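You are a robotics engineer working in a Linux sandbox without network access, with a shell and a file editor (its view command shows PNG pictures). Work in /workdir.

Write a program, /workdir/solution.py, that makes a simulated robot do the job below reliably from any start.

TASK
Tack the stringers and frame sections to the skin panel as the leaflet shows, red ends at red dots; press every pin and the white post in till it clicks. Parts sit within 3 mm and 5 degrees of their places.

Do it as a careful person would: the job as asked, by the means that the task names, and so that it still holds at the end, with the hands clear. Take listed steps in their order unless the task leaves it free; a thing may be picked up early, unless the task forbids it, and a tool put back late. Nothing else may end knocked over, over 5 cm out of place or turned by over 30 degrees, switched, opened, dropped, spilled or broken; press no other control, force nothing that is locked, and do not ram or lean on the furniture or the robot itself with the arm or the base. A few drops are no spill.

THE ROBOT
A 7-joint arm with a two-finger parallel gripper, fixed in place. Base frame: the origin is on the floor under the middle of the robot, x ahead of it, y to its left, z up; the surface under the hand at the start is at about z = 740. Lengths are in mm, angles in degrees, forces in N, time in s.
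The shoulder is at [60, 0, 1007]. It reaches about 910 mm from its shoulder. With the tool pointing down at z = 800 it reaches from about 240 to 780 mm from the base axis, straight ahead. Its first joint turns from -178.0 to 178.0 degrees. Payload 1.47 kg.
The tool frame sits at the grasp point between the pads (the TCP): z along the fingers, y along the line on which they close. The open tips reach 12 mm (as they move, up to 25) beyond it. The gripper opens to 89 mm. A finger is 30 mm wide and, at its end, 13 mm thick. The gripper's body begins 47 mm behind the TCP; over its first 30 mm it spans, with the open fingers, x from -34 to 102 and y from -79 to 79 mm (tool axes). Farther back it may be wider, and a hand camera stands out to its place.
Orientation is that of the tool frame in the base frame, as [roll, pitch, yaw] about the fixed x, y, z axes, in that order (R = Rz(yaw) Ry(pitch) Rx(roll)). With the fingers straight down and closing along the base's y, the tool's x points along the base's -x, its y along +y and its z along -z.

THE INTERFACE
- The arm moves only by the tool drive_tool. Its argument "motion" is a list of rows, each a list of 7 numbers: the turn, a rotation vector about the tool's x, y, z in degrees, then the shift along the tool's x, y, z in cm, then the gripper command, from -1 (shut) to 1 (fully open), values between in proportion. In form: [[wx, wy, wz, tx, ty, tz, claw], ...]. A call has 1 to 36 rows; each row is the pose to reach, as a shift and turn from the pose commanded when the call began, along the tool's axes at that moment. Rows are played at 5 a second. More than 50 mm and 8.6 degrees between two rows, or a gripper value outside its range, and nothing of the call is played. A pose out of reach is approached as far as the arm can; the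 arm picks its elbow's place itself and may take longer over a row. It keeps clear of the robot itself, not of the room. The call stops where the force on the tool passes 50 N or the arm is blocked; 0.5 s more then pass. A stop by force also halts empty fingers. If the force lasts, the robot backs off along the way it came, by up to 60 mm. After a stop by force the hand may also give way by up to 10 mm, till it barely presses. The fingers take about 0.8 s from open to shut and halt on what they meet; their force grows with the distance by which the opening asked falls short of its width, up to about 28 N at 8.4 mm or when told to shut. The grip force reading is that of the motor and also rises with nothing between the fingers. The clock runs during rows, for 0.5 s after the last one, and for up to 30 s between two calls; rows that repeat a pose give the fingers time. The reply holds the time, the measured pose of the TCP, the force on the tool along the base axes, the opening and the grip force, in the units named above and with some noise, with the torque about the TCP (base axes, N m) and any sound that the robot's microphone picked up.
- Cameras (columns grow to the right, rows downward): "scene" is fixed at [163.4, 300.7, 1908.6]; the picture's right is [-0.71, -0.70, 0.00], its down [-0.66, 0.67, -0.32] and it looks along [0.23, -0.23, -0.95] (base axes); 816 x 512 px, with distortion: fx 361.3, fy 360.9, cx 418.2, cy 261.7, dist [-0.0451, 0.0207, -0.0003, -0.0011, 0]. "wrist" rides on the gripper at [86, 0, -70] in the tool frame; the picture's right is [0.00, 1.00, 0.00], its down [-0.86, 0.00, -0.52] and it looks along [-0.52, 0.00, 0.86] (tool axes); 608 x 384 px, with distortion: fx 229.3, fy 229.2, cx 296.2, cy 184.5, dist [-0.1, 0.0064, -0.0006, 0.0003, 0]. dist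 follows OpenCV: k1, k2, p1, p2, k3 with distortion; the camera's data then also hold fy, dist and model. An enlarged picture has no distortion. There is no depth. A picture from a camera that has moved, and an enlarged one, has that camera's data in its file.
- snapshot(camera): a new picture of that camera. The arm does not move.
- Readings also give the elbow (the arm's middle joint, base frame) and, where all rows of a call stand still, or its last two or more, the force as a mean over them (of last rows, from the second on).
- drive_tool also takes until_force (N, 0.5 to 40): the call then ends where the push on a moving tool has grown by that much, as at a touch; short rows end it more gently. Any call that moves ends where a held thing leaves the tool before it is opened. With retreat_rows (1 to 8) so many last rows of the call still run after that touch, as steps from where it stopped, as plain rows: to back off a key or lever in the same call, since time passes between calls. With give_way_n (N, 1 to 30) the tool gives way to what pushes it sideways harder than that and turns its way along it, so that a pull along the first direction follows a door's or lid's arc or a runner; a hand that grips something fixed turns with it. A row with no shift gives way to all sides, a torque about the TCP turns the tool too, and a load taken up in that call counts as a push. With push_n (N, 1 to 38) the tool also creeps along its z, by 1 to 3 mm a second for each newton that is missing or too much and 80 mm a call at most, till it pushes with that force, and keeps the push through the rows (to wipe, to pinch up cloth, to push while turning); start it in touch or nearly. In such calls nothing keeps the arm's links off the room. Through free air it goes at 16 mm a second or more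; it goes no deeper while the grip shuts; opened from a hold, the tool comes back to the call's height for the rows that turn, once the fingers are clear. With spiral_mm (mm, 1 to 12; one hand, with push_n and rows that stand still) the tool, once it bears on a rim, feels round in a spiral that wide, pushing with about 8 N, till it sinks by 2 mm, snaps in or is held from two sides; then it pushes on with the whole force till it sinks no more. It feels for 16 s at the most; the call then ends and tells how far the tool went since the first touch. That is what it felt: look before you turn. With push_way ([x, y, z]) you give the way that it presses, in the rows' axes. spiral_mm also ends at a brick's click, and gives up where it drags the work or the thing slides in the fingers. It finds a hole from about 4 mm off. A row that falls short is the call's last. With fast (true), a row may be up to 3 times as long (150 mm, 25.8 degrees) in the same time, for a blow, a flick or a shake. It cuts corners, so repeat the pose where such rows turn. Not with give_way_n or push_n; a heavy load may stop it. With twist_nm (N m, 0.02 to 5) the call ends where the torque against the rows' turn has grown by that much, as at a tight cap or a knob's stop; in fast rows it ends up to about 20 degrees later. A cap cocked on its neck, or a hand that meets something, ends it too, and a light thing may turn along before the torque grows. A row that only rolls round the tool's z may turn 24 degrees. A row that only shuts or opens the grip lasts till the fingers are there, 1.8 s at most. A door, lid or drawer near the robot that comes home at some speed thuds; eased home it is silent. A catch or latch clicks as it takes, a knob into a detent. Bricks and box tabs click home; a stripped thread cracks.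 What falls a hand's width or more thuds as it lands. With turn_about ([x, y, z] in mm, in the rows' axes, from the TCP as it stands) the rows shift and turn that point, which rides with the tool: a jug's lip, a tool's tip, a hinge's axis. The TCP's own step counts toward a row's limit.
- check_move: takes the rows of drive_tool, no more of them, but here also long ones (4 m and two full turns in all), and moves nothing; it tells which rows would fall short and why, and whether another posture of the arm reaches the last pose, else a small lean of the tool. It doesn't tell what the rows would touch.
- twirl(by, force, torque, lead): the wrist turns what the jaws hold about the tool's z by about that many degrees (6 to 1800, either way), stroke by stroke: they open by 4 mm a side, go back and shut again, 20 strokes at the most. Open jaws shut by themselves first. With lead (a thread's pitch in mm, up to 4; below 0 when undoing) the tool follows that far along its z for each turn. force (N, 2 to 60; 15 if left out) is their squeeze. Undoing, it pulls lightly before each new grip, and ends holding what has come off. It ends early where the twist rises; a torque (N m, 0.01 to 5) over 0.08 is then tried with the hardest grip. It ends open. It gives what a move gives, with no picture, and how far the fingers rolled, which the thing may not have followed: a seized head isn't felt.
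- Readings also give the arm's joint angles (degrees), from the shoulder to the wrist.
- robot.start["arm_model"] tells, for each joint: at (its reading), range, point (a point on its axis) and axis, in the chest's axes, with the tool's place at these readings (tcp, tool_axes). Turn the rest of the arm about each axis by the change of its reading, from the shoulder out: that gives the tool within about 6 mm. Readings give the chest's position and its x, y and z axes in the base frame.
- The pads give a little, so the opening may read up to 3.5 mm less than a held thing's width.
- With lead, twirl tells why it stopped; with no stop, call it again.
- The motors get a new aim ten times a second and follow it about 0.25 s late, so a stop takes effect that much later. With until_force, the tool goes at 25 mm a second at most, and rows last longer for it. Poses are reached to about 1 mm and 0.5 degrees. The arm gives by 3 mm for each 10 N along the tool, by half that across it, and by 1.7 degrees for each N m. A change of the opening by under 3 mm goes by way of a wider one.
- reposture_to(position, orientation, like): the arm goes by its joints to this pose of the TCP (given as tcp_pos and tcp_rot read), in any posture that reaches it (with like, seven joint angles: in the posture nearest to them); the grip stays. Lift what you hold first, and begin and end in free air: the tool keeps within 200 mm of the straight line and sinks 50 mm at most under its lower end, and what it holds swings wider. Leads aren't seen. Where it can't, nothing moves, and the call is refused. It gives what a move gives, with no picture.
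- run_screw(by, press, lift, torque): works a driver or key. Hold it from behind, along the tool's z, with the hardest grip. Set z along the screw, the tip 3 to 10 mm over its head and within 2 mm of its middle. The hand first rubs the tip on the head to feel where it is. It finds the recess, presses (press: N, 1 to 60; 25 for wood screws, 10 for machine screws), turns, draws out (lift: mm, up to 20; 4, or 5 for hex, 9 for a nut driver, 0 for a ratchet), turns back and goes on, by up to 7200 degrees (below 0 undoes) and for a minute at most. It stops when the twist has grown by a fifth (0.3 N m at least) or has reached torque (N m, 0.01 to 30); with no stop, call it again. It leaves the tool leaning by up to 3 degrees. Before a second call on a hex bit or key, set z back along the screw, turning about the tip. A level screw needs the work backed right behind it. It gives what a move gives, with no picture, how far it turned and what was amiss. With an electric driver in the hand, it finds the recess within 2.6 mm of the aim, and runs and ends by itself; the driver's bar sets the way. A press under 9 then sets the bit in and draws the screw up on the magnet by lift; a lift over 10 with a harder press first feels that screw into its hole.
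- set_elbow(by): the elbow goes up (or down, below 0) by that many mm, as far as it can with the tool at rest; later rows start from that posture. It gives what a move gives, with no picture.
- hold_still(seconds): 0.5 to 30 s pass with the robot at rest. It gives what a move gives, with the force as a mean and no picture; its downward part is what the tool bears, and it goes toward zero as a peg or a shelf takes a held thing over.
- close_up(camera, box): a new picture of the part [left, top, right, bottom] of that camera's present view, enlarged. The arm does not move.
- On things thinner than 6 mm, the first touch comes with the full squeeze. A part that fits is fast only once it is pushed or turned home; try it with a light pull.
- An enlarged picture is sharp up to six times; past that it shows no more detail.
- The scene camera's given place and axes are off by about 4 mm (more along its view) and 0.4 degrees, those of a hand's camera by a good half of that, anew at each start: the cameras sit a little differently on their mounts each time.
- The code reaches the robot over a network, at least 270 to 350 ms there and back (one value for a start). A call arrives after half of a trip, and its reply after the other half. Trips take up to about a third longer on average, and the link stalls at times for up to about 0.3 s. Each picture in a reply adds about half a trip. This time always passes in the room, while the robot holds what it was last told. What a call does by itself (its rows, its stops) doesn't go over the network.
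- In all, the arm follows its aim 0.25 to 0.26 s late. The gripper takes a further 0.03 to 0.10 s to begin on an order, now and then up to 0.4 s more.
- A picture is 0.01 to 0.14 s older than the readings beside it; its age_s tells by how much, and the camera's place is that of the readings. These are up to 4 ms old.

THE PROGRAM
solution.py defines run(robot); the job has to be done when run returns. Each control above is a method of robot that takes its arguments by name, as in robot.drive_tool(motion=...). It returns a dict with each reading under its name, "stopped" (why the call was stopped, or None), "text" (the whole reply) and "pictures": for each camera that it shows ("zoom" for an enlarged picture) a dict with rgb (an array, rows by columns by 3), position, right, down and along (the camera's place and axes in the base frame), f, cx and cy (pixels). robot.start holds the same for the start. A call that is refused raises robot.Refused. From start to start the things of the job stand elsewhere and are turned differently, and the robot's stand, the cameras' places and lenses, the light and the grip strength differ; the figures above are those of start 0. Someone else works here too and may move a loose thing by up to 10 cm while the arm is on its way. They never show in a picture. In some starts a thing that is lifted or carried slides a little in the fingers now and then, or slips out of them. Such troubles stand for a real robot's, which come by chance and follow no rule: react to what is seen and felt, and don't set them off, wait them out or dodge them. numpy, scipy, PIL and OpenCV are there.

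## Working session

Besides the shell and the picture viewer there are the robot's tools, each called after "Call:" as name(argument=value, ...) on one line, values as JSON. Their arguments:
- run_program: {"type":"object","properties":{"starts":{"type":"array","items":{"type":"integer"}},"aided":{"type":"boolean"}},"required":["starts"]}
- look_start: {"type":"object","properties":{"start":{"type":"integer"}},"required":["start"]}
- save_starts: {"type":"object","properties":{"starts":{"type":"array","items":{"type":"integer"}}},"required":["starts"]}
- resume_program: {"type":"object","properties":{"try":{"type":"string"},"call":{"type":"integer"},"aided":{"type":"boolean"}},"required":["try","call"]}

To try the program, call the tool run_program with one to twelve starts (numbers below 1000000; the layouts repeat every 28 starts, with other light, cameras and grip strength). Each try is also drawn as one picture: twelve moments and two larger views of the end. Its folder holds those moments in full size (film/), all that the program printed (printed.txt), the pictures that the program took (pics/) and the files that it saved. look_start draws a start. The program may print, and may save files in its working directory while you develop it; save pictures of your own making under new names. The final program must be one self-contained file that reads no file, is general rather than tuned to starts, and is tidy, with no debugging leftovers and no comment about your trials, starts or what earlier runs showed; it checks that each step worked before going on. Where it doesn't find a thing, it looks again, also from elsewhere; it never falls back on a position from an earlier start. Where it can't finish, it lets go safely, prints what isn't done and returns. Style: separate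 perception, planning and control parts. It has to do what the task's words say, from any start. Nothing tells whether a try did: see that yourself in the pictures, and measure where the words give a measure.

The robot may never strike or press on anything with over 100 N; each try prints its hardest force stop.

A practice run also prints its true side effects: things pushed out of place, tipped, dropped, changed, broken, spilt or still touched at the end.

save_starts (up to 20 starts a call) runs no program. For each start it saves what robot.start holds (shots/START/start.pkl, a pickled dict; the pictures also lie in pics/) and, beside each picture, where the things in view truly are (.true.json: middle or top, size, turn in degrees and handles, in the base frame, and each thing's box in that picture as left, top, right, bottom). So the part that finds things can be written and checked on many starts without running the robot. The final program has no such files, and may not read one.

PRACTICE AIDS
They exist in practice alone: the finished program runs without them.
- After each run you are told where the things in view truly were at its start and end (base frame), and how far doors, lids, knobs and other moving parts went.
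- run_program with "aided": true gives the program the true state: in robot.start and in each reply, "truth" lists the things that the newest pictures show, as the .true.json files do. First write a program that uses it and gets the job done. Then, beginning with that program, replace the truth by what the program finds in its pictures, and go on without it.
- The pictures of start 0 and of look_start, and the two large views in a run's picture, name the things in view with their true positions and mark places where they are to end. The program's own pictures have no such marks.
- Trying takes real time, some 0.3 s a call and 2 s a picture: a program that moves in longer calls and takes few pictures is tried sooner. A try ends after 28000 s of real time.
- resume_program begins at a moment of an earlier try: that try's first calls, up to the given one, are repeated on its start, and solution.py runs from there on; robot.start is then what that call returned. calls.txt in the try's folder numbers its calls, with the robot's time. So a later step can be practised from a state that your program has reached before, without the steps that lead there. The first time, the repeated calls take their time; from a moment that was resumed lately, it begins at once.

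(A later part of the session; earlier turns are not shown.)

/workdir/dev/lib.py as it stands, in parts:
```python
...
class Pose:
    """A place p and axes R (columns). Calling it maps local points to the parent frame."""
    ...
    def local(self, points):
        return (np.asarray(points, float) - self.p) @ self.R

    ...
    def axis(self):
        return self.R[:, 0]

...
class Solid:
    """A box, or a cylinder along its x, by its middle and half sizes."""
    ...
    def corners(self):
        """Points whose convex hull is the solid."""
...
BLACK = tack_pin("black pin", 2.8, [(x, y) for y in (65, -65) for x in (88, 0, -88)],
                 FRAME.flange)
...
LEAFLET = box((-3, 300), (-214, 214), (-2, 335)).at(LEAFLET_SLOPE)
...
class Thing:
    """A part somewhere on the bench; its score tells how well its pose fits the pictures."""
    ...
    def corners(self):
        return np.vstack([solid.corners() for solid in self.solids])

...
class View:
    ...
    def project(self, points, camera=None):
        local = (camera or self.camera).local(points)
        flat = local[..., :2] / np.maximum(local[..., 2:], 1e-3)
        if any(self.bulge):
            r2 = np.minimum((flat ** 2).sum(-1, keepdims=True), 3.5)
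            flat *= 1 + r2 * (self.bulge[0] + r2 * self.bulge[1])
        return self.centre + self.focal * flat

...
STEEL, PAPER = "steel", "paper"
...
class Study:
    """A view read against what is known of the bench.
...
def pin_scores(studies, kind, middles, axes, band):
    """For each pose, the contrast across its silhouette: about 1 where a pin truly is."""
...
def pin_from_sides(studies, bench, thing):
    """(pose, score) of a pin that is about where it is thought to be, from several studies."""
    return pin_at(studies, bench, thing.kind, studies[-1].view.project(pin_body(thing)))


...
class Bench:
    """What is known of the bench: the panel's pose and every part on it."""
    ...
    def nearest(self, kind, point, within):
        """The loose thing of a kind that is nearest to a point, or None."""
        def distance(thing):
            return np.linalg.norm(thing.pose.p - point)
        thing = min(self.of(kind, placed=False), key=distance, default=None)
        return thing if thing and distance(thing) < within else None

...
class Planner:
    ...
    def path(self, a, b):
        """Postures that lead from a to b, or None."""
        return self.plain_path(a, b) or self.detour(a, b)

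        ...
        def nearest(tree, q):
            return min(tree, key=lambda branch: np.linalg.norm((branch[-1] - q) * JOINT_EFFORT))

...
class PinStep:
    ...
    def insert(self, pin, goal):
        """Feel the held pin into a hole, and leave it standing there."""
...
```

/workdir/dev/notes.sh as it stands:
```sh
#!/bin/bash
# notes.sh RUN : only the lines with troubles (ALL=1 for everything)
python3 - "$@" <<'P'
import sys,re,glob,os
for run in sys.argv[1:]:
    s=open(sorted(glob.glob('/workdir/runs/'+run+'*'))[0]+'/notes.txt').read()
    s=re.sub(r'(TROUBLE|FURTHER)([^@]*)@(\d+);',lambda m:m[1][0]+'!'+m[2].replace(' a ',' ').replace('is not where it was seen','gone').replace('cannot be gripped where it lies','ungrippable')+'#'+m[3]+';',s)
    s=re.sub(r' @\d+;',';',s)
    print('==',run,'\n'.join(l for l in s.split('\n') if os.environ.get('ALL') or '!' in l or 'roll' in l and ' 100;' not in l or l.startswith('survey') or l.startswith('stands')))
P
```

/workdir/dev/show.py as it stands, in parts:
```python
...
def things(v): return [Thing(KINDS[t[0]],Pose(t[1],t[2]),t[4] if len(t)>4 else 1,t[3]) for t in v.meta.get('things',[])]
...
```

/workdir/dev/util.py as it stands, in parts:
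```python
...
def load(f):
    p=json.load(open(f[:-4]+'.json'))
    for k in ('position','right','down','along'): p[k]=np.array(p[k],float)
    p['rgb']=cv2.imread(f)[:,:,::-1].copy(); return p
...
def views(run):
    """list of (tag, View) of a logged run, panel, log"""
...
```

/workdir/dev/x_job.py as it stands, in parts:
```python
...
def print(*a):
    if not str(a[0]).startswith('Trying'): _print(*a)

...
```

```bash
cd /workdir && for s in 19 20 22 24; do ALL=1 dev/notes.sh 061_start$s | grep -A12 CHAOS | grep -v '^--' | cut -c1-210 | grep -v "press.*snap" | head -40; echo ======; done
```

```text
CHAOS gold  -162 -85 70; T! gold pin has left the fingers #164; 
gold  -70 518 -16 88 S 0.0 0.2 26; grip 14.4; 
gold  -173 150 -16 88 S 0.2 0.5 26; T! gold pin gone #322; 
gold  -140 230 -16 90 S 0.0 0.2 26; grip 14.5; 
gold  -90 432 -16 89 S 0.0 0.9 19; grip 14.5; 
frame 35 -245 -22 roll 0.0 pitch 0.0 100; grip 9.5; T! frame section has left the fingers #464; 
frame 36 -218 -6 roll -45.0 pitch -0.1 112; shove True 0 8.0 0.0; 0.0 0.4; 0.0 0.6 0.9 1.2; 
frame 37 -221 -6 roll -42.9 pitch -0.0 88; shove True 0 90.0 0.0; 0.0 2.2; 0.0 -2.0 -0.9 4.2; 
CHAOS black 148 -91 70; T! black pin has left the fingers #662; 
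black -99 -456 -16 77 D 0.0 0.5 26; grip 14.2; 
CHAOS black -93 171 69; T! black pin has left the fingers #732; 
  err 0.6 tilt 87 87; 
black -114 -199 -16 75 S 0.9 0.8 22; grip 14.3; 
black -40 -282 -16 81 D 0.3 0.9 26; grip 14.2; 
CHAOS black 137 99 70; T! black pin has left the fingers #829; 
  err 0.6 tilt 87 87; 
black -124 191 -16 62 S 1.9 0.5 62; grip 49.9; 
black 216 -402 -16 78 S 1.8 0.3 62; grip 50.4; 
black -41 -277 -16 79 D 0.3 0.9 26; grip 13.9; 
CHAOS black -40 173 70; T! black pin has left the fingers #951; 
survey s0 g0 f0 b3 w0; 
  err 0.4 tilt 87 87; 
black 148 -98 -16 60 S 2.2 1.1 19; grip 14.2; 
  err 0.8 tilt 87 87; 
black 144 96 -16 65 X; shove False 55 12.0 0.0; 50.1 -0.3; 50.1 0.9 -0.3 0.2; 
  err 0.3 tilt 87 87; 
black -4 349 -16 61 S 2.0 0.8 55; grip 49.9; 
survey s0 g0 f0 b0 w0; 
survey s0 g0 f0 b0 w1; T! white post gone #1251; 
======
CHAOS gold  -100 -206 70; T! gold pin has left the fingers #188; 
gold  89 444 -16 88 S 0.0 0.1 26; grip 14.1; 
gold  172 475 -16 86 S 0.0 0.1 26; grip 14.4; 
gold  -133 413 -16 80 S 0.6 0.7 26; grip 11.6; 
  err 0.9 tilt 88 87; 
gold  -148 91 -16 87 S 2.2 2.4 22; grip 14.1; 
survey s0 g1 f2 b6 w1; T! gold pin gone #512; T! gold pin gone #529; 
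survey s0 g1 f2 b6 w1; 
CHAOS black 153 -130 70; T! black pin has left the fingers #690; 
black -84 -508 -16 80 S 0.0 0.2 26; grip 14.4; 
black 40 -276 -16 78 D 0.3 0.9 26; grip 14.4; 
CHAOS black -27 171 70; T! black pin has left the fingers #786; 
  err 0.9 tilt 87 87; 
black 217 -291 -16 81 S 0.0 0.1 26; grip 14.1; 
black 40 -259 -16 77 D 0.0 1.6 26; grip 14.5; 
CHAOS black 150 87 70; T! black pin has left the fingers #880; 
black 167 96 -16 78 S 0.0 0.1 26; grip 14.1; 
black 176 -466 -16 80 S 0.2 0.1 26; grip 13.5; T! black pin has left the fingers #969; 
black 39 -280 -16 78 D 0.3 0.9 26; grip 14.3; 
CHAOS black -129 137 70; T! black pin has left the fingers #1001; 
survey s0 g0 f0 b2 w1; 
  err 0.7 tilt 87 87; 
black 155 -134 -16 74 S 0.3 0.7 19; grip 14.2; 
black -71 -419 -16 63 S 1.8 0.8 62; grip 49.9; 
survey s0 g0 f0 b0 w1; 
survey s0 g0 f0 b0 w1; 
GAVE UP; 
white -169 -47 -13 77 S 0.6 7.0 30; grip 17.8; 
white 40 -262 -12 74 D 0.3 1.3 30; grip 17.6; 
CHAOS white 61 207 70; T! white post has left the fingers #1280; 
white 87 358 -13 79 S 3.6 0.8 54; grip 39.8; 

======
CHAOS gold  91 -187 70; T! gold pin has left the fingers #123; 
gold  -61 487 -16 89 S 0.0 0.2 26; grip 14.5; 
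gold  88 455 -16 83 S 1.8 0.1 62; grip 49.9; 
  err 0.7 tilt 87 87; 
gold  127 -205 -16 77 X; shove True 0 15.5 -5.4; T! gold pin was not gripped #371; 
gold  176 -174 -16 88 S 0.0 0.2 26; grip 14.1; 
frame 35 -245 -22 roll 0.0 pitch 0.0 100; grip 8.9; bar -0.0; -0.4 0.0 0.0 0.0; 
CHAOS black -42 172 69; T! black pin has left the fingers #520; 
black 203 -263 -16 80 D 0.0 0.5 26; grip 14.2; 
CHAOS black -38 -207 70; T! black pin has left the fingers #584; 
black 76 -489 -16 80 D 0.0 0.9 26; grip 14.3; 
CHAOS black 77 170 70; T! black pin has left the fingers #651; 
black 84 273 -16 75 S 0.0 0.1 26; grip 14.4; 
black -168 -328 -16 78 S 0.0 0.1 26; grip 14.5; 
black -40 -262 -16 82 D 0.3 1.1 26; grip 14.6; 
CHAOS black -69 173 70; T! black pin has left the fingers #766; 
black -165 -202 -16 78 S 0.0 0.2 26; grip 14.5; 
black -39 -257 -16 82 D 0.3 1.2 26; grip 14.2; T! black pin has left the fingers #854; 
  err 0.7 tilt 87 87; 
black 90 196 -16 61 X; shove False 58 11.1 4.6; 0.0 1.6; 0.0 -1.1 0.3 1.3; 
  err 46.1 tilt 87 87; T! black pin gone #915; 
  err 0.8 tilt 87 87; T! black pin gone #934; 
  err 0.9 tilt 87 87; T! black pin gone #953; 
survey s0 g0 f0 b1 w1; 
  err 1.5 tilt 87 87; T! black pin gone #1003; 
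survey s0 g0 f0 b1 w1; 
CHAOS white -125 3 70; T! white post has left the fingers #1114; 
survey s0 g0 f0 b0 w1; T! white post gone #1164; 
survey s0 g0 f0 b0 w1; T! white post gone #1217; 
survey s0 g0 f0 b0 w0; 
survey s0 g0 f0 b0 w1; T! white post gone #1298; 
survey s0 g0 f0 b0 w0; 
survey s0 g0 f0 b0 w0; 
GAVE UP;

======
CHAOS gold  125 -35 70; T! gold pin has left the fingers #210; 
gold  150 399 -16 89 S 0.0 0.1 26; grip 14.1; 
  err 0.5 tilt 88 87; 
gold  139 -51 -16 72 X; shove False 62 12.0 -0.0; 50.6 -0.2; 50.6 -0.4 -0.2 0.1; 
  err 0.4 tilt 88 87; 
gold  151 -50 -16 88 S 1.8 0.6 62; grip 50.0; 
frame 35 -245 -22 roll 0.0 pitch 0.0 100; grip 9.6; bar 0.7; -0.2 -0.0 0.0 0.0; 
frame 35 -317 -22 roll 0.0 pitch 0.0 100; grip 9.7; bar 0.4; -0.1 0.0 0.0 0.0; 
black -58 -453 -16 75 D 0.3 0.7 22; grip 14.5; 
CHAOS black 150 137 69; T! black pin has left the fingers #498; 
black 133 -420 -16 71 S 0.2 0.2 26; grip 12.9; 
black -41 -266 -16 78 D 0.0 1.0 26; grip 14.4; 
CHAOS black -135 -84 70; T! black pin has left the fingers #589; 
  err 0.7 tilt 87 87; 
black -154 -43 -16 66 S 0.7 0.8 26; grip 14.2; 
black 174 -376 -16 76 S 1.8 0.1 62; grip 50.0; 
black -40 -258 -16 81 D 0.3 0.8 26; grip 14.2; 
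CHAOS black -134 74 70; T! black pin has left the fingers #707; 
survey s0 g0 f0 b2 w1; T! black pin gone #749; 
black -75 -357 -16 53 X; shove False 62 11.1 4.6; 50.7 0.0; 50.7 -0.2 -0.4 -0.5; 
black -63 -351 -16 61 S 2.0 0.1 62; grip 49.9; 
black -88 -414 -16 70 X; shove False 58 -8.5 -8.5; 35.2 3.0; 35.2 -0.2 -0.3 0.8; 
black -91 -420 -16 67 S 2.2 1.4 19; grip 13.7; 
black -41 -261 -16 79 D 0.3 0.9 26; grip 14.1; 
CHAOS black 105 174 70; T! black pin has left the fingers #898; 
survey s0 g0 f0 b1 w1; 
black 99 347 -16 60 S 0.9 1.3 19; grip 11.9; 
survey s0 g0 f0 b1 w1; 
black 238 113 -16 73 S 3.6 2.8 62; grip 36.3; T! black pin was not gripped #1047; 
survey s0 g0 f0 b1 w1; 
black 237 118 -16 78 S 3.6 3.1 62; grip 49.8; 
survey s0 g0 f0 b0 w1; 
survey s0 g0 f0 b0 w1; 
GAVE UP; 
white -147 -210 -13 75 D 0.0 1.3 30; grip 18.0; 
CHAOS white -24 -189 70; T! white post has left the fingers #1248; 
white -61 -196 -13 68 S 2.0 0.7 47; grip 40.0; 

======
```

```bash
cd /workdir && ALL=1 dev/notes.sh 061_start19 | tail -7 | cut -c1-400; echo; ALL=1 dev/notes.sh 061_start20 | tail -22 | cut -c1-300; echo;  ALL=1 dev/notes.sh 061_start22 | grep -A14 "black 90 196" | cut -c1-300; for s in 18 21 23 26; do dev/notes.sh 061_start$s | grep -v CHAOS | cut -c1-250; done
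```

```text
black -4 349 -16 61 S 2.0 0.8 55; grip 49.9; 
black -1 286 -16 75 D 0.3 0.9 26; grip 14.1; m 0.9 -3.8 37 79; in 5.9 3.5 1.9; m 1.8 -3.4 34 25; press -0.6 snap; 
survey s0 g0 f0 b0 w0; 
survey s0 g0 f0 b0 w1; T! white post gone #1251; 
survey s0 g0 f0 b0 w0; 
GAVE UP;


black 40 -259 -16 77 D 0.0 1.6 26; grip 14.5; 
CHAOS black 150 87 70; T! black pin has left the fingers #880; 
black 167 96 -16 78 S 0.0 0.1 26; grip 14.1; 
black 80 260 -16 79 D 0.3 1.2 26; grip 14.1; m 0.4 -1.8 49 88; in 6.4 3.5 1.1; m 0.3 -1.3 47 34; press -0.7 snap; 
black 176 -466 -16 80 S 0.2 0.1 26; grip 13.5; T! black pin has left the fingers #969; 
black 39 -280 -16 78 D 0.3 0.9 26; grip 14.3; 
CHAOS black -129 137 70; T! black pin has left the fingers #1001; 
survey s0 g0 f0 b2 w1; 
  err 0.7 tilt 87 87; 
black 155 -134 -16 74 S 0.3 0.7 19; grip 14.2; 
black 38 -260 -16 79 D 0.3 1.3 26; grip 13.9; m 0.3 -1.3 44 74; in 5.7 3.5 0.6; m 0.3 -1.8 38 26; press -0.5 snap; 
black -71 -419 -16 63 S 1.8 0.8 62; grip 49.9; 
black 39 -279 -16 80 D 0.3 1.1 26; grip 13.9; m 0.2 -0.9 44 76; in 5.6 3.5 1.9; m 0.1 -1.3 39 26; press -0.5 snap; 
survey s0 g0 f0 b0 w1; 
survey s0 g0 f0 b0 w1; 
GAVE UP; 
white -169 -47 -13 77 S 0.6 7.0 30; grip 17.8; 
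white 40 -262 -12 74 D 0.3 1.3 30; grip 17.6; 
CHAOS white 61 207 70; T! white post has left the fingers #1280; 
white 87 358 -13 79 S 3.6 0.8 54; grip 39.8; 
white 80 280 -13 73 D 0.3 1.5 30; grip 18.1; m -0.1 0.0 69 69; in 3.6 3.5 0.3; press -2.1 snap;


black 90 196 -16 61 X; shove False 58 11.1 4.6; 0.0 1.6; 0.0 -1.1 0.3 1.3; 
  err 46.1 tilt 87 87; T! black pin gone #915; 
  err 0.8 tilt 87 87; T! black pin gone #934; 
  err 0.9 tilt 87 87; T! black pin gone #953; 
survey s0 g0 f0 b1 w1; 
  err 1.5 tilt 87 87; T! black pin gone #1003; 
survey s0 g0 f0 b1 w1; 
  err 1.8 tilt 87 87; T! black pin gone #1057; 
GAVE UP; 
white -172 53 -13 85 S 0.3 0.7 30; grip 18.0; 
white -98 259 -13 80 D 0.3 1.4 30; grip 17.7; 
CHAOS white -125 3 70; T! white post has left the fingers #1114; 
survey s0 g0 f0 b0 w1; T! white post gone #1164; 
survey s0 g0 f0 b0 w1; T! white post gone #1217; 
survey s0 g0 f0 b0 w0; 
== 061_start18 survey s2 g6 f2 b6 w1; 
strin 10 236 -22 roll 0.0 pitch 0.0 100; grip 9.0; T! stringer has left the fingers #65; 
gold  88 472 -16 83 D 0.0 3.1 26; grip 14.6; T! gold pin has left the fingers #170; 
gold  -100 477 -16 87 D 0.3 0.9 26; grip 14.1; T! gold pin has left the fingers #373; 
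black -145 -411 -16 70 D 0.3 1.6 26; grip 14.5; T! black pin has left the fingers #738; 
survey s0 g0 f0 b5 w1; 
black -12 298 -16 79 D 0.0 0.6 26; grip 14.2; T! black pin has left the fingers #830; 
black -20 330 -16 71 S 0.0 0.3 26; grip 14.5; T! black pin has left the fingers #858; 
black 39 -278 -16 76 D 0.3 1.1 26; grip 14.1; T! black pin has left the fingers #1002; 
== 061_start21 survey s2 g6 f2 b6 w1; 
  err 129.9 tilt 88 87; T! gold pin gone #424; 
  err 38.2 tilt 87 87; T! gold pin gone #470; 
gold  -62 -215 -16 81 X; shove True 0 -41.5 -10.9; 0.1 4.2; 0.1 0.1 0.1 -0.3; T! gold pin gone #590; 
gold  -80 257 -16 88 D 0.3 1.4 26; grip 14.4; m 0.3 -1.8 44 71; in 5.7 3.5 0.6; m 0.1 -0.9 43 28; press -0.3 snap; T! frame section gone #702; 
survey s0 g0 f2 b6 w1; 
frame 11 -163 19 roll -44.4 pitch -6.8 112; salvage -90.0 1.2 2.9; grip 2.8; 
frame 3 253 -1 roll -78.0 pitch -0.1 92; rock; 
== 061_start23 survey s2 g6 f2 b6 w1; 
survey s0 g0 f0 b0 w2; 
== 061_start26 survey s2 g6 f2 b6 w1; 
frame 35 -245 -22 roll 0.0 pitch 0.0 100; T! frame section was not gripped #441; 
```

```bash
cd /workdir && python3 - <<'E'
import json,numpy as np
for s in (19,20,22,24):
    L=json.load(open(f'runs/061_start{s}/log.json')); P=np.array(L['panel'][0]);R=np.array(L['panel'][1])
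    print('==',s)
    for c in L['calls']:
        if c.get('heard') and 'snap' not in str(c['heard']): print(c['n'],c['k'],c['heard'],round(c['time']),((np.array(c['tcp_pos'])-P)@R).round())
E
```

```text
== 19
162 drive_tool thud 268 [-162.  -84.   46.]
== 20
1000 drive_tool thud, thud 1704 [-130.  138.  105.]
== 22
1112 drive_tool thud 1823 [-126.    4.   46.]
1113 drive_tool thud 1825 [-125.    5.  107.]
== 24
705 drive_tool thud 1183 [-136.   74.   45.]
706 drive_tool thud 1185 [-133.   74.  105.]
```

```bash
cd /workdir && cat dev/show.py dev/common.py 2>/dev/null | head -70; python3 - <<'E'
import json,numpy as np
L=json.load(open('runs/061_start19/log.json')); P=np.array(L['panel'][0]);R=np.array(L['panel'][1])
for p in L['pics']:
    if 100<p['n']<200 and 'things' in p: print(p['n'],[((np.array(t[1])-P)@R).round().tolist() for t in p['things'] if t[0]=='white post'])
L=json.load(open('runs/061_start22/log.json')); P=np.array(L['panel'][0]);R=np.array(L['panel'][1])
for i,p in enumerate(L['pics']):
    if 870<p['n']<1060:
        if p['truth']: print(i,p['n'],'TRUTH',[(((np.array(t['centre'])-P)@R).round().tolist(),t.get('yaw')) for t in p['truth'] if 'black' in t['name'] and t['centre'][2]<760])
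        elif p['tag']!='survey': print(i,p['n'],p['tag'],((np.array(p['pos'])-P)@R).round(),[(((np.array(t[1])-P)@R).round().tolist(),round(t[4],2)) for t in p['things'] if t[0]=='black pin' and not t[3]])
E
```

```text
import sys; sys.path.insert(0,'dev')
from lib import *; from util import *
# show.py RUN COLS SCALE n...  : pictures with the call numbers nearest (<=) to n, things drawn
KINDS={k.name:k for k in ORDER}
def things(v): return [Thing(KINDS[t[0]],Pose(t[1],t[2]),t[4] if len(t)>4 else 1,t[3]) for t in v.meta.get('things',[])]
def drawn(v,T):
    im=v.rgb.astype(np.uint8)[...,::-1].copy()
    for t in T:
        for s in t.solids:
            c=s.corners()
            if (v.camera.local(c)[:,2]>20).all(): cv2.polylines(im,[np.round(cv2.convexHull(v.project(c).astype(np.float32))*8).astype(np.int32)],True,(255,0,0) if t.placed else (255,0,255),1,cv2.LINE_AA,3)
    return im
if __name__=='__main__':
    V,P,L=views(sys.argv[1]); cols=int(sys.argv[2]); sc=float(sys.argv[3]); ims=[]
    for a in sys.argv[4:]:
        lo,hi=(list(map(int,a.rstrip('r').split('-')))*2)[:2]
        for v in [v for v in V if lo<=v.n<=hi] or [[v for v in V if v.n<=hi][-1]]:
            im=drawn(v,[] if a.endswith('r') else things(v)); im=cv2.resize(im,(int(608*sc),int(384*sc)),interpolation=cv2.INTER_AREA); cv2.putText(im,str(v.n),(3,14),0,.5,(0,255,255),1); ims.append(im)
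    cv2.imwrite('pics/a.png',stack([stack(ims[i:i+cols],True) for i in range(0,len(ims),cols)]))
101 [[-165.0, -120.0, -13.0]]
104 [[-165.0, -120.0, -13.0]]
107 [[-165.0, -120.0, -13.0]]
112 [[-165.0, -120.0, -13.0]]
117 [[-165.0, -120.0, -13.0]]
123 [[-165.0, -120.0, -13.0]]
127 [[-165.0, -120.0, -13.0]]
139 [[-165.0, -120.0, -13.0]]
142 [[-165.0, -120.0, -13.0]]
147 [[-165.0, -120.0, -13.0]]
152 [[-165.0, -120.0, -13.0]]
169 [[-165.0, -120.0, -13.0]]
171 [[-165.0, -120.0, -13.0]]
174 []
177 []
184 []
189 []
197 []
166 871 TRUTH [([90.0, 195.0, -16.0], -80.0), ([-48.0, -223.0, -16.0], -76.0)]
167 876 TRUTH [([90.0, 195.0, -16.0], -80.0), ([-47.0, -223.0, -16.0], -78.0)]
168 882 TRUTH [([90.0, 195.0, -16.0], -80.0)]
169 886 TRUTH [([90.0, 195.0, -16.0], -80.0)]
170 898 TRUTH [([90.0, 195.0, -16.0], -80.0)]
171 901 TRUTH [([90.0, 195.0, -16.0], -80.0)]
172 902 TRUTH [([90.0, 195.0, -16.0], -80.0)]
173 914 TRUTH [([57.0, 187.0, -16.0], -83.0)]
174 915 TRUTH [([57.0, 187.0, -16.0], -83.0)]
175 916 TRUTH [([57.0, 187.0, -16.0], -83.0)]
176 919 TRUTH [([57.0, 187.0, -16.0], -83.0)]
177 921 TRUTH [([57.0, 187.0, -16.0], -83.0)]
178 924 TRUTH [([57.0, 187.0, -16.0], -83.0)]
179 927 TRUTH [([57.0, 187.0, -16.0], -83.0)]
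180 930 TRUTH [([57.0, 187.0, -16.0], -83.0)]
181 933 TRUTH [([57.0, 187.0, -16.0], -83.0)]
182 934 TRUTH [([57.0, 187.0, -16.0], -83.0)]
183 935 TRUTH [([57.0, 187.0, -16.0], -83.0)]
184 938 TRUTH [([57.0, 187.0, -16.0], -83.0)]
185 940 TRUTH [([57.0, 187.0, -16.0], -83.0)]
186 943 TRUTH [([57.0, 187.0, -16.0], -83.0)]
187 946 TRUTH [([57.0, 187.0, -16.0], -83.0)]
188 949 TRUTH [([57.0, 187.0, -16.0], -83.0)]
189 952 TRUTH [([57.0, 187.0, -16.0], -83.0)]
190 953 TRUTH [([57.0, 187.0, -16.0], -83.0)]
191 954 TRUTH [([57.0, 187.0, -16.0], -83.0)]
192 957 TRUTH [([57.0, 187.0, -16.0], -83.0)]
193 959 TRUTH [([57.0, 187.0, -16.0], -83.0)]
194 962 TRUTH [([57.0, 187.0, -16.0], -83.0)]
195 965 TRUTH [([57.0, 187.0, -16.0], -83.0)]
196 968 TRUTH [([57.0, 187.0, -16.0], -83.0)]
197 972 TRUTH [([57.0, 187.0, -16.0], -83.0)]
198 975 TRUTH [([57.0, 187.0, -16.0], -83.0)]
199 978 TRUTH [([57.0, 187.0, -16.0], -83.0)]
200 981 TRUTH [([57.0, 187.0, -16.0], -83.0)]
201 984 TRUTH [([57.0, 187.0, -16.0], -83.0)]
202 987 TRUTH [([57.0, 187.0, -16.0], -83.0)]
203 990 TRUTH [([57.0, 187.0, -16.0], -83.0)]
204 993 TRUTH [([57.0, 187.0, -16.0], -83.0)]
205 996 TRUTH [([57.0, 187.0, -16.0], -83.0)]
206 999 TRUTH [([57.0, 187.0, -16.0], -83.0)]
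207 1002 TRUTH [([57.0, 187.0, -16.0], -83.0)]
208 1003 TRUTH [([57.0, 187.0, -16.0], -83.0)]
209 1004 TRUTH [([57.0, 187.0, -16.0], -83.0)]
210 1008 TRUTH [([57.0, 187.0, -16.0], -83.0)]
211 1010 TRUTH [([57.0, 187.0, -16.0], -83.0)]
212 1014 TRUTH [([57.0, 187.0, -16.0], -83.0)]
213 1017 TRUTH [([57.0, 187.0, -16.0], -83.0)]
214 1020 TRUTH [([57.0, 187.0, -16.0], -83.0)]
215 1023 TRUTH [([57.0, 187.0, -16.0], -83.0)]
216 1028 TRUTH [([57.0, 187.0, -16.0], -83.0)]
217 1031 TRUTH [([57.0, 187.0, -16.0], -83.0)]
218 1034 TRUTH [([57.0, 187.0, -16.0], -83.0)]
219 1037 TRUTH [([57.0, 187.0, -16.0], -83.0)]
220 1040 TRUTH [([57.0, 187.0, -16.0], -83.0)]
221 1043 TRUTH [([57.0, 187.0, -16.0], -83.0)]
222 1046 TRUTH [([57.0, 187.0, -16.0], -83.0)]
223 1050 TRUTH [([57.0, 187.0, -16.0], -83.0)]
224 1053 TRUTH [([57.0, 187.0, -16.0], -83.0)]
225 1056 TRUTH [([57.0, 187.0, -16.0], -83.0)]
226 1057 TRUTH [([57.0, 187.0, -16.0], -83.0)]
227 1058 TRUTH [([57.0, 187.0, -16.0], -83.0)]
```

```bash
cd /workdir && python3 dev/show.py 061_start22 3 0.75 919-933
```

```text
(no output)
```

View /workdir/pics/a.png

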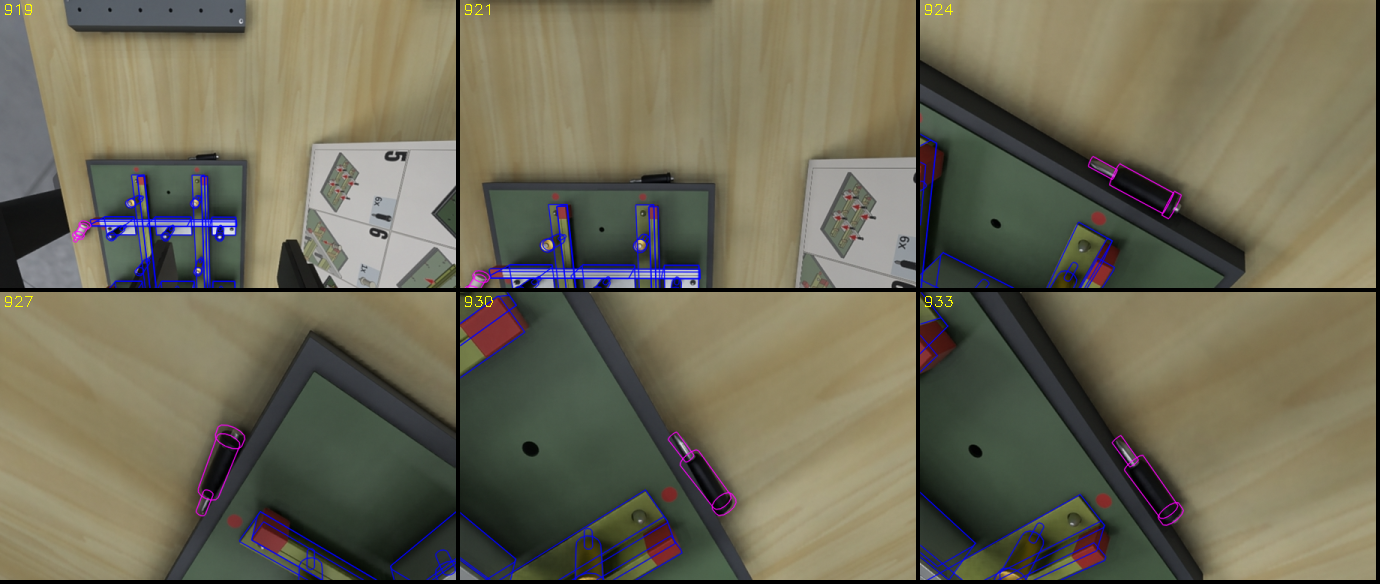

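```bash
cd /workdir && cat > dev/t67.py <<'E'
import sys; sys.path.insert(0,'dev')
from show import *
V,P,L=views('061_start22')
b=Bench(P); b.leaflet=Solid(Pose(*L['leaflet']),LEAFLET.half)
ims=[]
for lo,hi in ((924,933),(943,952),(993,1002),(1046,1056)):
    vs=[v for v in V if lo<=v.n<=hi and v.meta['tag']=='case']
    b.things=things(vs[-1]); pin=b.nearest(BLACK,P([57,187,-16]),30)
    S=[Study(v,b) for v in vs]
    pose,score=pin_from_sides(S,b,pin)
    print([v.n for v in vs],P.local(pose.p).round(1),round(score,2),[round(pin_scores([s],BLACK,pose.p[None],pose.axis[None],.8)[0],2) for s in S],[round(pin_scores([s],BLACK,pose.p[None],pose.axis[None],1.5)[0],2) for s in S])
    if lo==924:
        for s in S:
            c=s.view.project(pose.p).astype(int); row=[]
            for im in (s.view.rgb[...,::-1]*1.6,s.likeness[BLACK],s.likeness[STEEL]):
                if im.ndim==2: im=np.where(np.isnan(im)[...,None],[120,0,0],np.clip(im,0,1)[...,None]*[255,255,255])
                im=np.clip(im,0,255).astype(np.uint8).copy()
                for so in Thing(BLACK,pose).solids: cv2.polylines(im,[np.round(cv2.convexHull(s.view.project(so.corners()).astype(np.float32))*8).astype(np.int32)],True,(255,0,255),1,cv2.LINE_AA,3)
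                row.append(cv2.resize(im[c[1]-80:c[1]+80,c[0]-80:c[0]+80],(240,240)))
            ims.append(np.vstack(row))
cv2.imwrite('pics/a.png',np.hstack(ims))
E
python3 dev/t67.py
```

```text
[924, 927, 930, 933] [ 57.2 188.  -14.5] 0.45 [np.float64(0.4), np.float64(0.44), np.float64(0.47), np.float64(0.4)] [np.float64(0.4), np.float64(0.54), np.float64(0.56), np.float64(0.46)]
[943, 946, 949, 952] [ 57.3 187.1 -15.8] 0.44 [np.float64(0.31), np.float64(0.4), np.float64(0.47), np.float64(0.44)] [np.float64(0.38), np.float64(0.58), np.float64(0.54), np.float64(0.53)]
[993, 996, 999, 1002] [ 57.5 187.9 -15.8] 0.44 [np.float64(0.38), np.float64(0.48), np.float64(0.46), np.float64(0.4)] [np.float64(0.5), np.float64(0.61), np.float64(0.5), np.float64(0.66)]
[1046, 1050, 1053, 1056] [ 57.1 187.3 -15.8] 0.45 [np.float64(0.31), np.float64(0.46), np.float64(0.45), np.float64(0.44)] [np.float64(0.43), np.float64(0.52), np.float64(0.6), np.float64(0.51)]
```

View /workdir/pics/a.png

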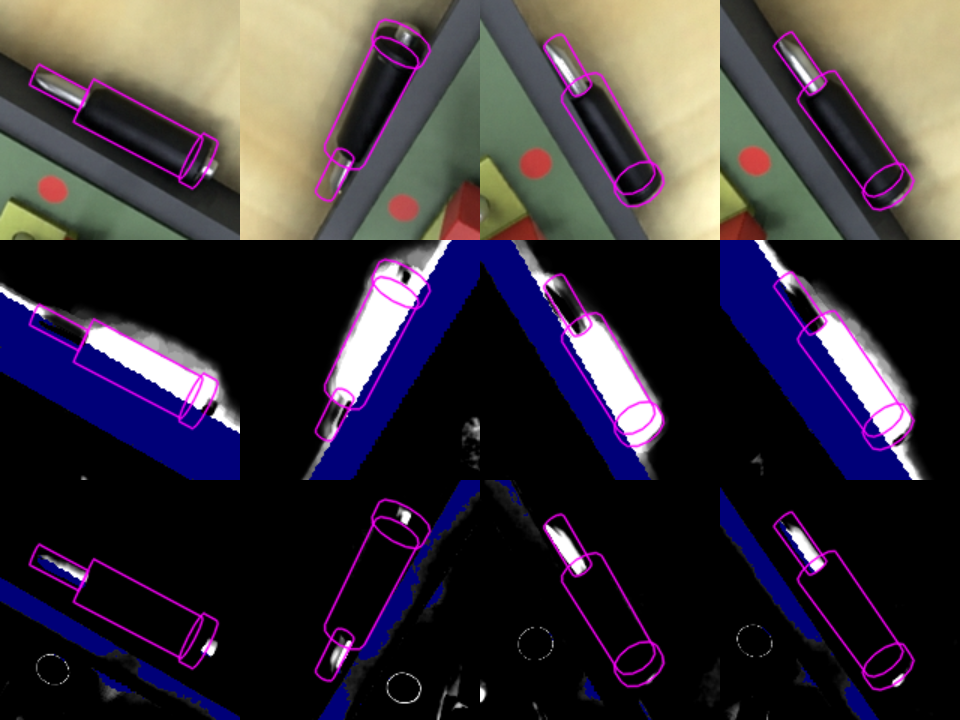

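```bash
cd /workdir && cat src/57_shoving.py && cat dev/t46.py && sed -n 1,130p src/50_grasps.py
```

```text
@dataclass
class Shove:
    """A short move of a thing over the surface, by the tool's `stroke` from a visit.

    It is dragged by a fingertip on top; or else pinched, if the visit has an opening, or
    pushed from behind by the shut fingers.
    """
    visit: Visit
    stroke: np.ndarray
    result: Pose
    on_top: bool = False


class ShovePlanner(GraspPlanner):
    """Plans how to get a thing out of a spot that is too tight for any hold."""

    def __init__(self, kinematics, bench, thing):
        super().__init__(kinematics, bench, thing)
        kind = thing.kind
        self.rolls = isinstance(kind, PinKind)
        self.freeing = {}
        if self.rolls:
            stations = np.arange(kind.head + 1, kind.shoulder - 3, 3)
            self.ridge = (thing.pose(stations[:, None] * [1, 0, 0])
                          + np.interp(stations, *np.array(kind.outline).T)[:, None] * UP)
            self.holds = [hold for hold in carrying_holds(kind)
                          if hold.part.R[2, 2] < -0.99 and hold.cost < 2.1]
            askew = wrap(4 * (bearing(bench.panel.axis) - bearing(thing.pose.axis))) / 4
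            askew *= abs(askew) < 12 * DEG
            self.pinches = sorted(carrying_holds(kind), key=lambda hold: hold.cost) + [
                end_hold(kind, askew + facing, 0, side * shift, above)
                for shift in (7, 11, 13, 15, 16, 17, 18, 19) for side in (1, -1)
                for facing in (np.pi / 2, -np.pi / 2) for above in (0, 3.2)]
        else:
            corner = max(kind.section[::-1], key=lambda corner: round(thing.pose(corner)[2]))
            self.ridge = thing.pose(corner + np.arange(-15, 21, 5)[:, None] * [1, 0, 0])
            self.holds = bar_holds(kind) if thing.upright else salvage_holds(kind)
            self.pinches = []

    def frees(self, shift):
        """Whether the thing could be taken up after a shift."""
        key = tuple(np.round(shift / 3))
        if key not in self.freeing:
            pose = self.thing.pose.shifted(shift)
            self.freeing[key] = self.thing_free(pose, 45 * UP) and any(
                tool.R[2, 2] < -0.65 and self.room(tool, [hold.width + 12]) > 2
                and self.posture(tool)[0] is not None
                for hold in self.holds for tool in [hold.tool(pose)])
        return self.freeing[key]

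    def tips_on_top(self, slip, gap):
        """Tool poses with a fingertip on the ridge that stays on it while it slips under it.

        Shut fingers make one broad tip; of open ones, a single finger is used.
        """
        options, half = [], np.array([FINGER_HALF_WIDTH, 6.5 if gap else 13])
        tip = [0, gap / 2 + 6.5 * bool(gap), finger_reach(gap)]
        for along, quarter in itertools.product((self.bench.panel, self.thing.pose), range(4)):
            R = attitude(bearing(along.axis) + quarter * np.pi / 2)
            middles = level_grid(Pose(self.ridge.mean(0), R), (-30, 30), (-30, 30), 2).reshape(-1, 3)
            inside = [(half - abs((ridge - middles[:, None]) @ R)[..., :2]).min(-1)
                      for ridge in (self.ridge, self.ridge + slip)]
            margin = np.sort(np.minimum(*inside), 1)[:, -3]
            middles[:, 2] = np.where(inside[0] > -2, self.ridge[:, 2], 0).max(1)
            rim = shell(*np.c_[-half, half], (0, 0), 4) @ R.T
            useful = np.nonzero(margin > -1.5)[0]
            room = np.min([self.obstacles.distance(middles[useful, None] + rim + height * UP, 6)
                           for height in (0, 7, 25)], (0, 2)) if len(useful) else []
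            options += [(min(margin[i], 6) + min(space, 3), Pose(middles[i] - R @ tip, R))
                        for i, space in zip(useful, room) if space > LEAST_ROOM]
        return [pose for _, pose in sorted(options, key=lambda option: -option[0])]

    def rakes(self, way):
        """Poses of the shut fingers just behind the thing; they may lean the way they push."""
        itself, middle = Obstacles(self.thing.solids, -np.inf), self.ridge.mean(0)
        behind = (np.r_[middle[:2], self.bench.level_under(middle) + 2.5]
                  - np.arange(8, 54, 2)[:, None] * way)
        leans = [(0, 0), *itertools.product((20, 35, 50), (0, 25, -25))]
        for (tilt, aside), quarter in itertools.product(leans, range(4)):
            toward = bearing(way) + aside * DEG
            R = turn(tilt * DEG * heading(toward + np.pi / 2)) @ attitude(toward + quarter * np.pi / 2)
            fingers = finger_points(0) @ R.T
            tips = (finger_reach(0) * R[:, 2])[:2]
            places = behind - [*tips, fingers[:, 2].min()]
            free = itself.distance(places[:, None] + fingers[fingers[:, 2] < 20], 4).min(1) > 2.5
            if free.any():
                yield Pose(places[free.argmax()], R)

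    def slides(self, start, lengths):
        """The free level shifts of these lengths, from a shifted pose, the shortest first."""
        pose = self.thing.pose.shifted(start + 1.8 * UP)
        ways = heading(bearing(self.bench.panel.axis) + np.arange(16) * np.pi / 8)
        if not self.rolls and self.thing.upright:
            ways = ways[ways @ pose.R[:, 1] <= 0]
        for length in lengths:
            ways = [way for way in ways if self.thing_free(pose, length * way, 1.0)]
            yield from (length * way for way in ways)

    def shifts(self):
        """Shifts to try, the best first.

        They free the thing, or go part of the way, or lead to where a second one frees it.
        Failing that, any shift is better than none.
        """
        slides = list(self.slides(np.zeros(3), (12, 18, 26, 38, 60, 90, 130)))
        yield from filter(self.frees, slides)
        for length, shift in itertools.product((9, 5), list(filter(self.frees, slides))[:6]):
            yield length * unit(shift)
        yield from (first for first in slides[:40] if any(
            self.frees(first + second) for second in self.slides(first, (12, 24, 40))))
        yield from self.slides(np.zeros(3), (8, 16))

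    def shoving(self, near):
        """The best Shove, or None. A pin that is dragged crosswise rolls, at half the pace."""
        def hand_free(start, stroke, gap):
            return all(self.room(start.shifted(t * stroke), [gap]) > LEAST_ROOM for t in (0.3, 0.6, 1))

        def first_visit(starts, stroke, gap):
            for start in starts:
                visit = hand_free(start, stroke, gap) and self.visit(start, gap, [gap], near)
                if visit and visit.cost + self.tried_before(start) < 4:
                    return visit
            return None

        pinches = [visit for visit in (self.taking(hold, near) for hold in self.pinches)
                   if visit and visit.cost < 4]
        across = unit(np.cross(UP, self.thing.pose.axis))
        for shift in self.shifts():
            result = self.thing.pose.shifted(shift)
            for visit in pinches:
                if hand_free(visit.pose, shift, visit.opening):
                    return Shove(visit, shift, result)
            stroke = shift + 3 * unit(shift)
            visit = first_visit(self.rakes(unit(shift)), stroke, 0)
            if visit:
                return Shove(visit, stroke, result)
            stroke = shift + self.rolls * across * (shift @ across)
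            for gap in (0, 36, 76):
                visit = first_visit(self.tips_on_top(shift - stroke, gap)[:300:5], stroke, gap)
                if visit:
                    return Shove(visit, stroke, result, on_top=True)
        return None
import sys,time; sys.path.insert(0,'dev')
from t40 import *
kin={}
def setup(i):
    c=C[i]; b=case_bench(c); s=int(c['run'].split('start')[1])%28
    st=pickle.load(open(f'/workdir/shots/{s}/start.pkl','rb')); pin=Thing(KINDS[c['kind']],pose_along(*c['fit'])); b.things.append(pin)
    return Kinematics(st),b,pin,np.radians(st['joint angles'])
def solve(kin,b,pin,q):
    tag=''; t0=time.time()
    for _ in range(7):
        g=PinPlanner(kin,b,pin); free=g.thing_free(pin.pose,45*UP); h,v=g.best_taking(carrying_holds(pin.kind),q) if free else (None,None)
        if free and not h and not b.lies_flat(pin):
            h,v=g.nipping(q); tag+='N'*bool(h)
        if h: tag+='%.1f'%h.cost+('' if g.laying(h,q)[1] else '!lay'); break
        sh=ShovePlanner(kin,b,pin).shoving(q)
        if sh is None: tag+='X'; break
        b.failed_grips.append(sh.visit.pose)
        tag+=('P' if sh.visit.opening else 'D' if sh.on_top else 'R')+'(%d,%d)'%tuple(((sh.result.p-pin.pose.p)@b.panel.R)[:2].round()); pin.pose=sh.result
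    return tag+(' %ds'%(time.time()-t0) if time.time()-t0>15 else '')
if __name__=='__main__':
  for i in map(int,sys.argv[1:]) if sys.argv[1:] else range(len(C)):
    s=setup(i); print(f'{i}{s[2].kind.name[0]}',solve(*s),end=' | ',flush=True)
# ======================================================================================
# Planning: how to take hold of a part and where to bring the hand with it
# ======================================================================================

HOVER = 55.0
ENTRY = 17.0
RELEASE_PLAY = 7.0
STEEPEST_ROLL = 50 * DEG


@dataclass(eq=False)
class Hold:
    """A way to hold a part: its pose in the tool frame and its width between the pads."""
    part: Pose
    width: float
    cost: float = 0.0

    def tool(self, pose):
        """Where the tool is when the part has this pose."""
        return pose @ self.part.inverse()


@dataclass
class Visit:
    """A pose that the tool goes down to, and the posture at the hover above it."""
    pose: Pose
    posture: np.ndarray
    opening: float
    cost: float
    shortfall: float = 0.0


def entry(pose):
    """Where the last, gentle move to a pose starts: back up along the faces of the pads."""
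    across = pose.R[:, 1]
    return pose.shifted(ENTRY * unit(UP - across * across[2]))


def hover_over(pose):
    return entry(pose).raised(HOVER - ENTRY)


def hold_by_corner(R, corner, width, cost):
    """The hold with tool axes R and the fingers' lowest corner at a point, in part axes."""
    side = -np.sign(R[2, 0]) if abs(R[2, 0]) > 1e-6 else 0.0
    lowest = R @ [side * FINGER_HALF_WIDTH, 0, finger_reach(width)]
    return Hold(Pose(corner - lowest, R).inverse(), width, cost)


def corner_depth(kind, station):
    """How far under a lying pin's axis a finger's corner can go."""
    middle, axis = kind.lying(np.zeros(3), np.array([1.0, 0.0, 0.0]))
    return (middle + station * axis)[2] - FLOOR_ROOM - 0.1


def setting_holds(kind):
    """Holds from behind, with the head's ring well within the pads and the point ahead."""
    holds = []
    for slant, station, cost in ((58, 10, 0.0), (62, 11, 0.2), (53, 8.5, 0.3)):
        station += kind.head
        holds.append(hold_by_corner(attitude(0, slant * DEG),
                                    [station, 0, -corner_depth(kind, station)],
                                    2 * kind.radius, cost))
    return holds


def straight_hold(kind):
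    """The hold from straight behind, for a pin that stands."""
    return hold_by_corner(attitude(0, np.pi / 2), [kind.head + 21, 0, -FINGER_HALF_WIDTH],
                          2 * kind.radius, 0.0)


def end_hold(kind, facing, tilt, shift, above):
    """A hold on a lying pin by its two ends; `shift` is across it, `above` off the surface."""
    corner = shift * heading(facing) - UP * (corner_depth(kind, 0) - above)
    level = hold_by_corner(attitude(facing, tilt * DEG), corner, kind.point - kind.head, 0)
    return Hold(level.part @ Pose(R=rot_y(kind.droop)), level.width,
                1.5 + abs(tilt) / 100 + abs(shift) / 20 + above / 2)


def carrying_holds(kind):
    """Holds that serve to lay a pin down elsewhere: from the side, or by its two ends."""
    holds = []
    middle = kind.balance
    for facing, tilt, shift, above in itertools.product(
            (0, np.pi), (0, 20, 40, 58, -20), (0, 7, -7, 13, -13, 19, -19, 25, -25), (0, 3.2)):
        if tilt == 0 or abs(shift) < 15:
            depth = corner_depth(kind, middle + shift + 15 * (tilt == 0)) - above
            cost = abs(tilt) / 100 + abs(shift) / 20 + above / 2 + (abs(shift) > 20)
            holds.append(hold_by_corner(attitude(facing, tilt * DEG), [middle + shift, 0, -depth],
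                                        2 * kind.radius, cost))
    return holds + [end_hold(kind, facing, tilt, shift, above)
                    for facing, above in itertools.product((np.pi / 2, -np.pi / 2), (0, 3.2))
                    for tilt, shift in ((0, 0), (0, 7), (0, -7), (0, 11), (0, -11), (20, -3),
                                        (-20, 3), (35, -1), (50, 0), (60, 1))]


@functools.cache
def nipping_holds(kind):
    """Holds with any edge or corner of the pads on any stretch of a pin's thick part."""
    holds, width = [], 2 * kind.radius
    stations = np.arange(kind.head + 0.5, kind.shoulder - 3)
    side, tip = FINGER_HALF_WIDTH - 3.5, finger_reach(width) - 3.5
    marks = ([(x, 0, tip) for x in np.linspace(-side, side, 5)]
             + [(x, 0, tip - back) for x in (-side, side) for back in (7, 14)])
    for slant, mark, station in itertools.product(np.arange(0, 360, 15) * DEG, marks, stations[2::6]):
        R = attitude(0, slant)
        part = Pose([station, 0, 0] - R @ mark, R).inverse()
        x, _, z = part(stations[:, None] * [1, 0, 0]).T
        held = stations[(abs(x) < side + 2) & (z < tip + 2)]
        if z.min() > tip - 35:
            holds.append(Hold(part, width, 2 + 12 / len(held) + abs(held.mean() - kind.balance) / 20))
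    return holds


def rolled(hold, angle):
    """The same hold on a pin, from farther round its axis."""
    return Hold(hold.part @ Pose(R=turn([angle, 0, 0])), hold.width, hold.cost)


class GraspPlanner(Planner):
    """Plans the visits that take a thing up and set it down."""

    PLAY = (12, 8, 5)

    def __init__(self, kinematics, bench, thing):
        super().__init__(kinematics, bench.obstacles(without=[thing]))
        self.bench, self.thing = bench, thing

    def room(self, pose, gaps):
```

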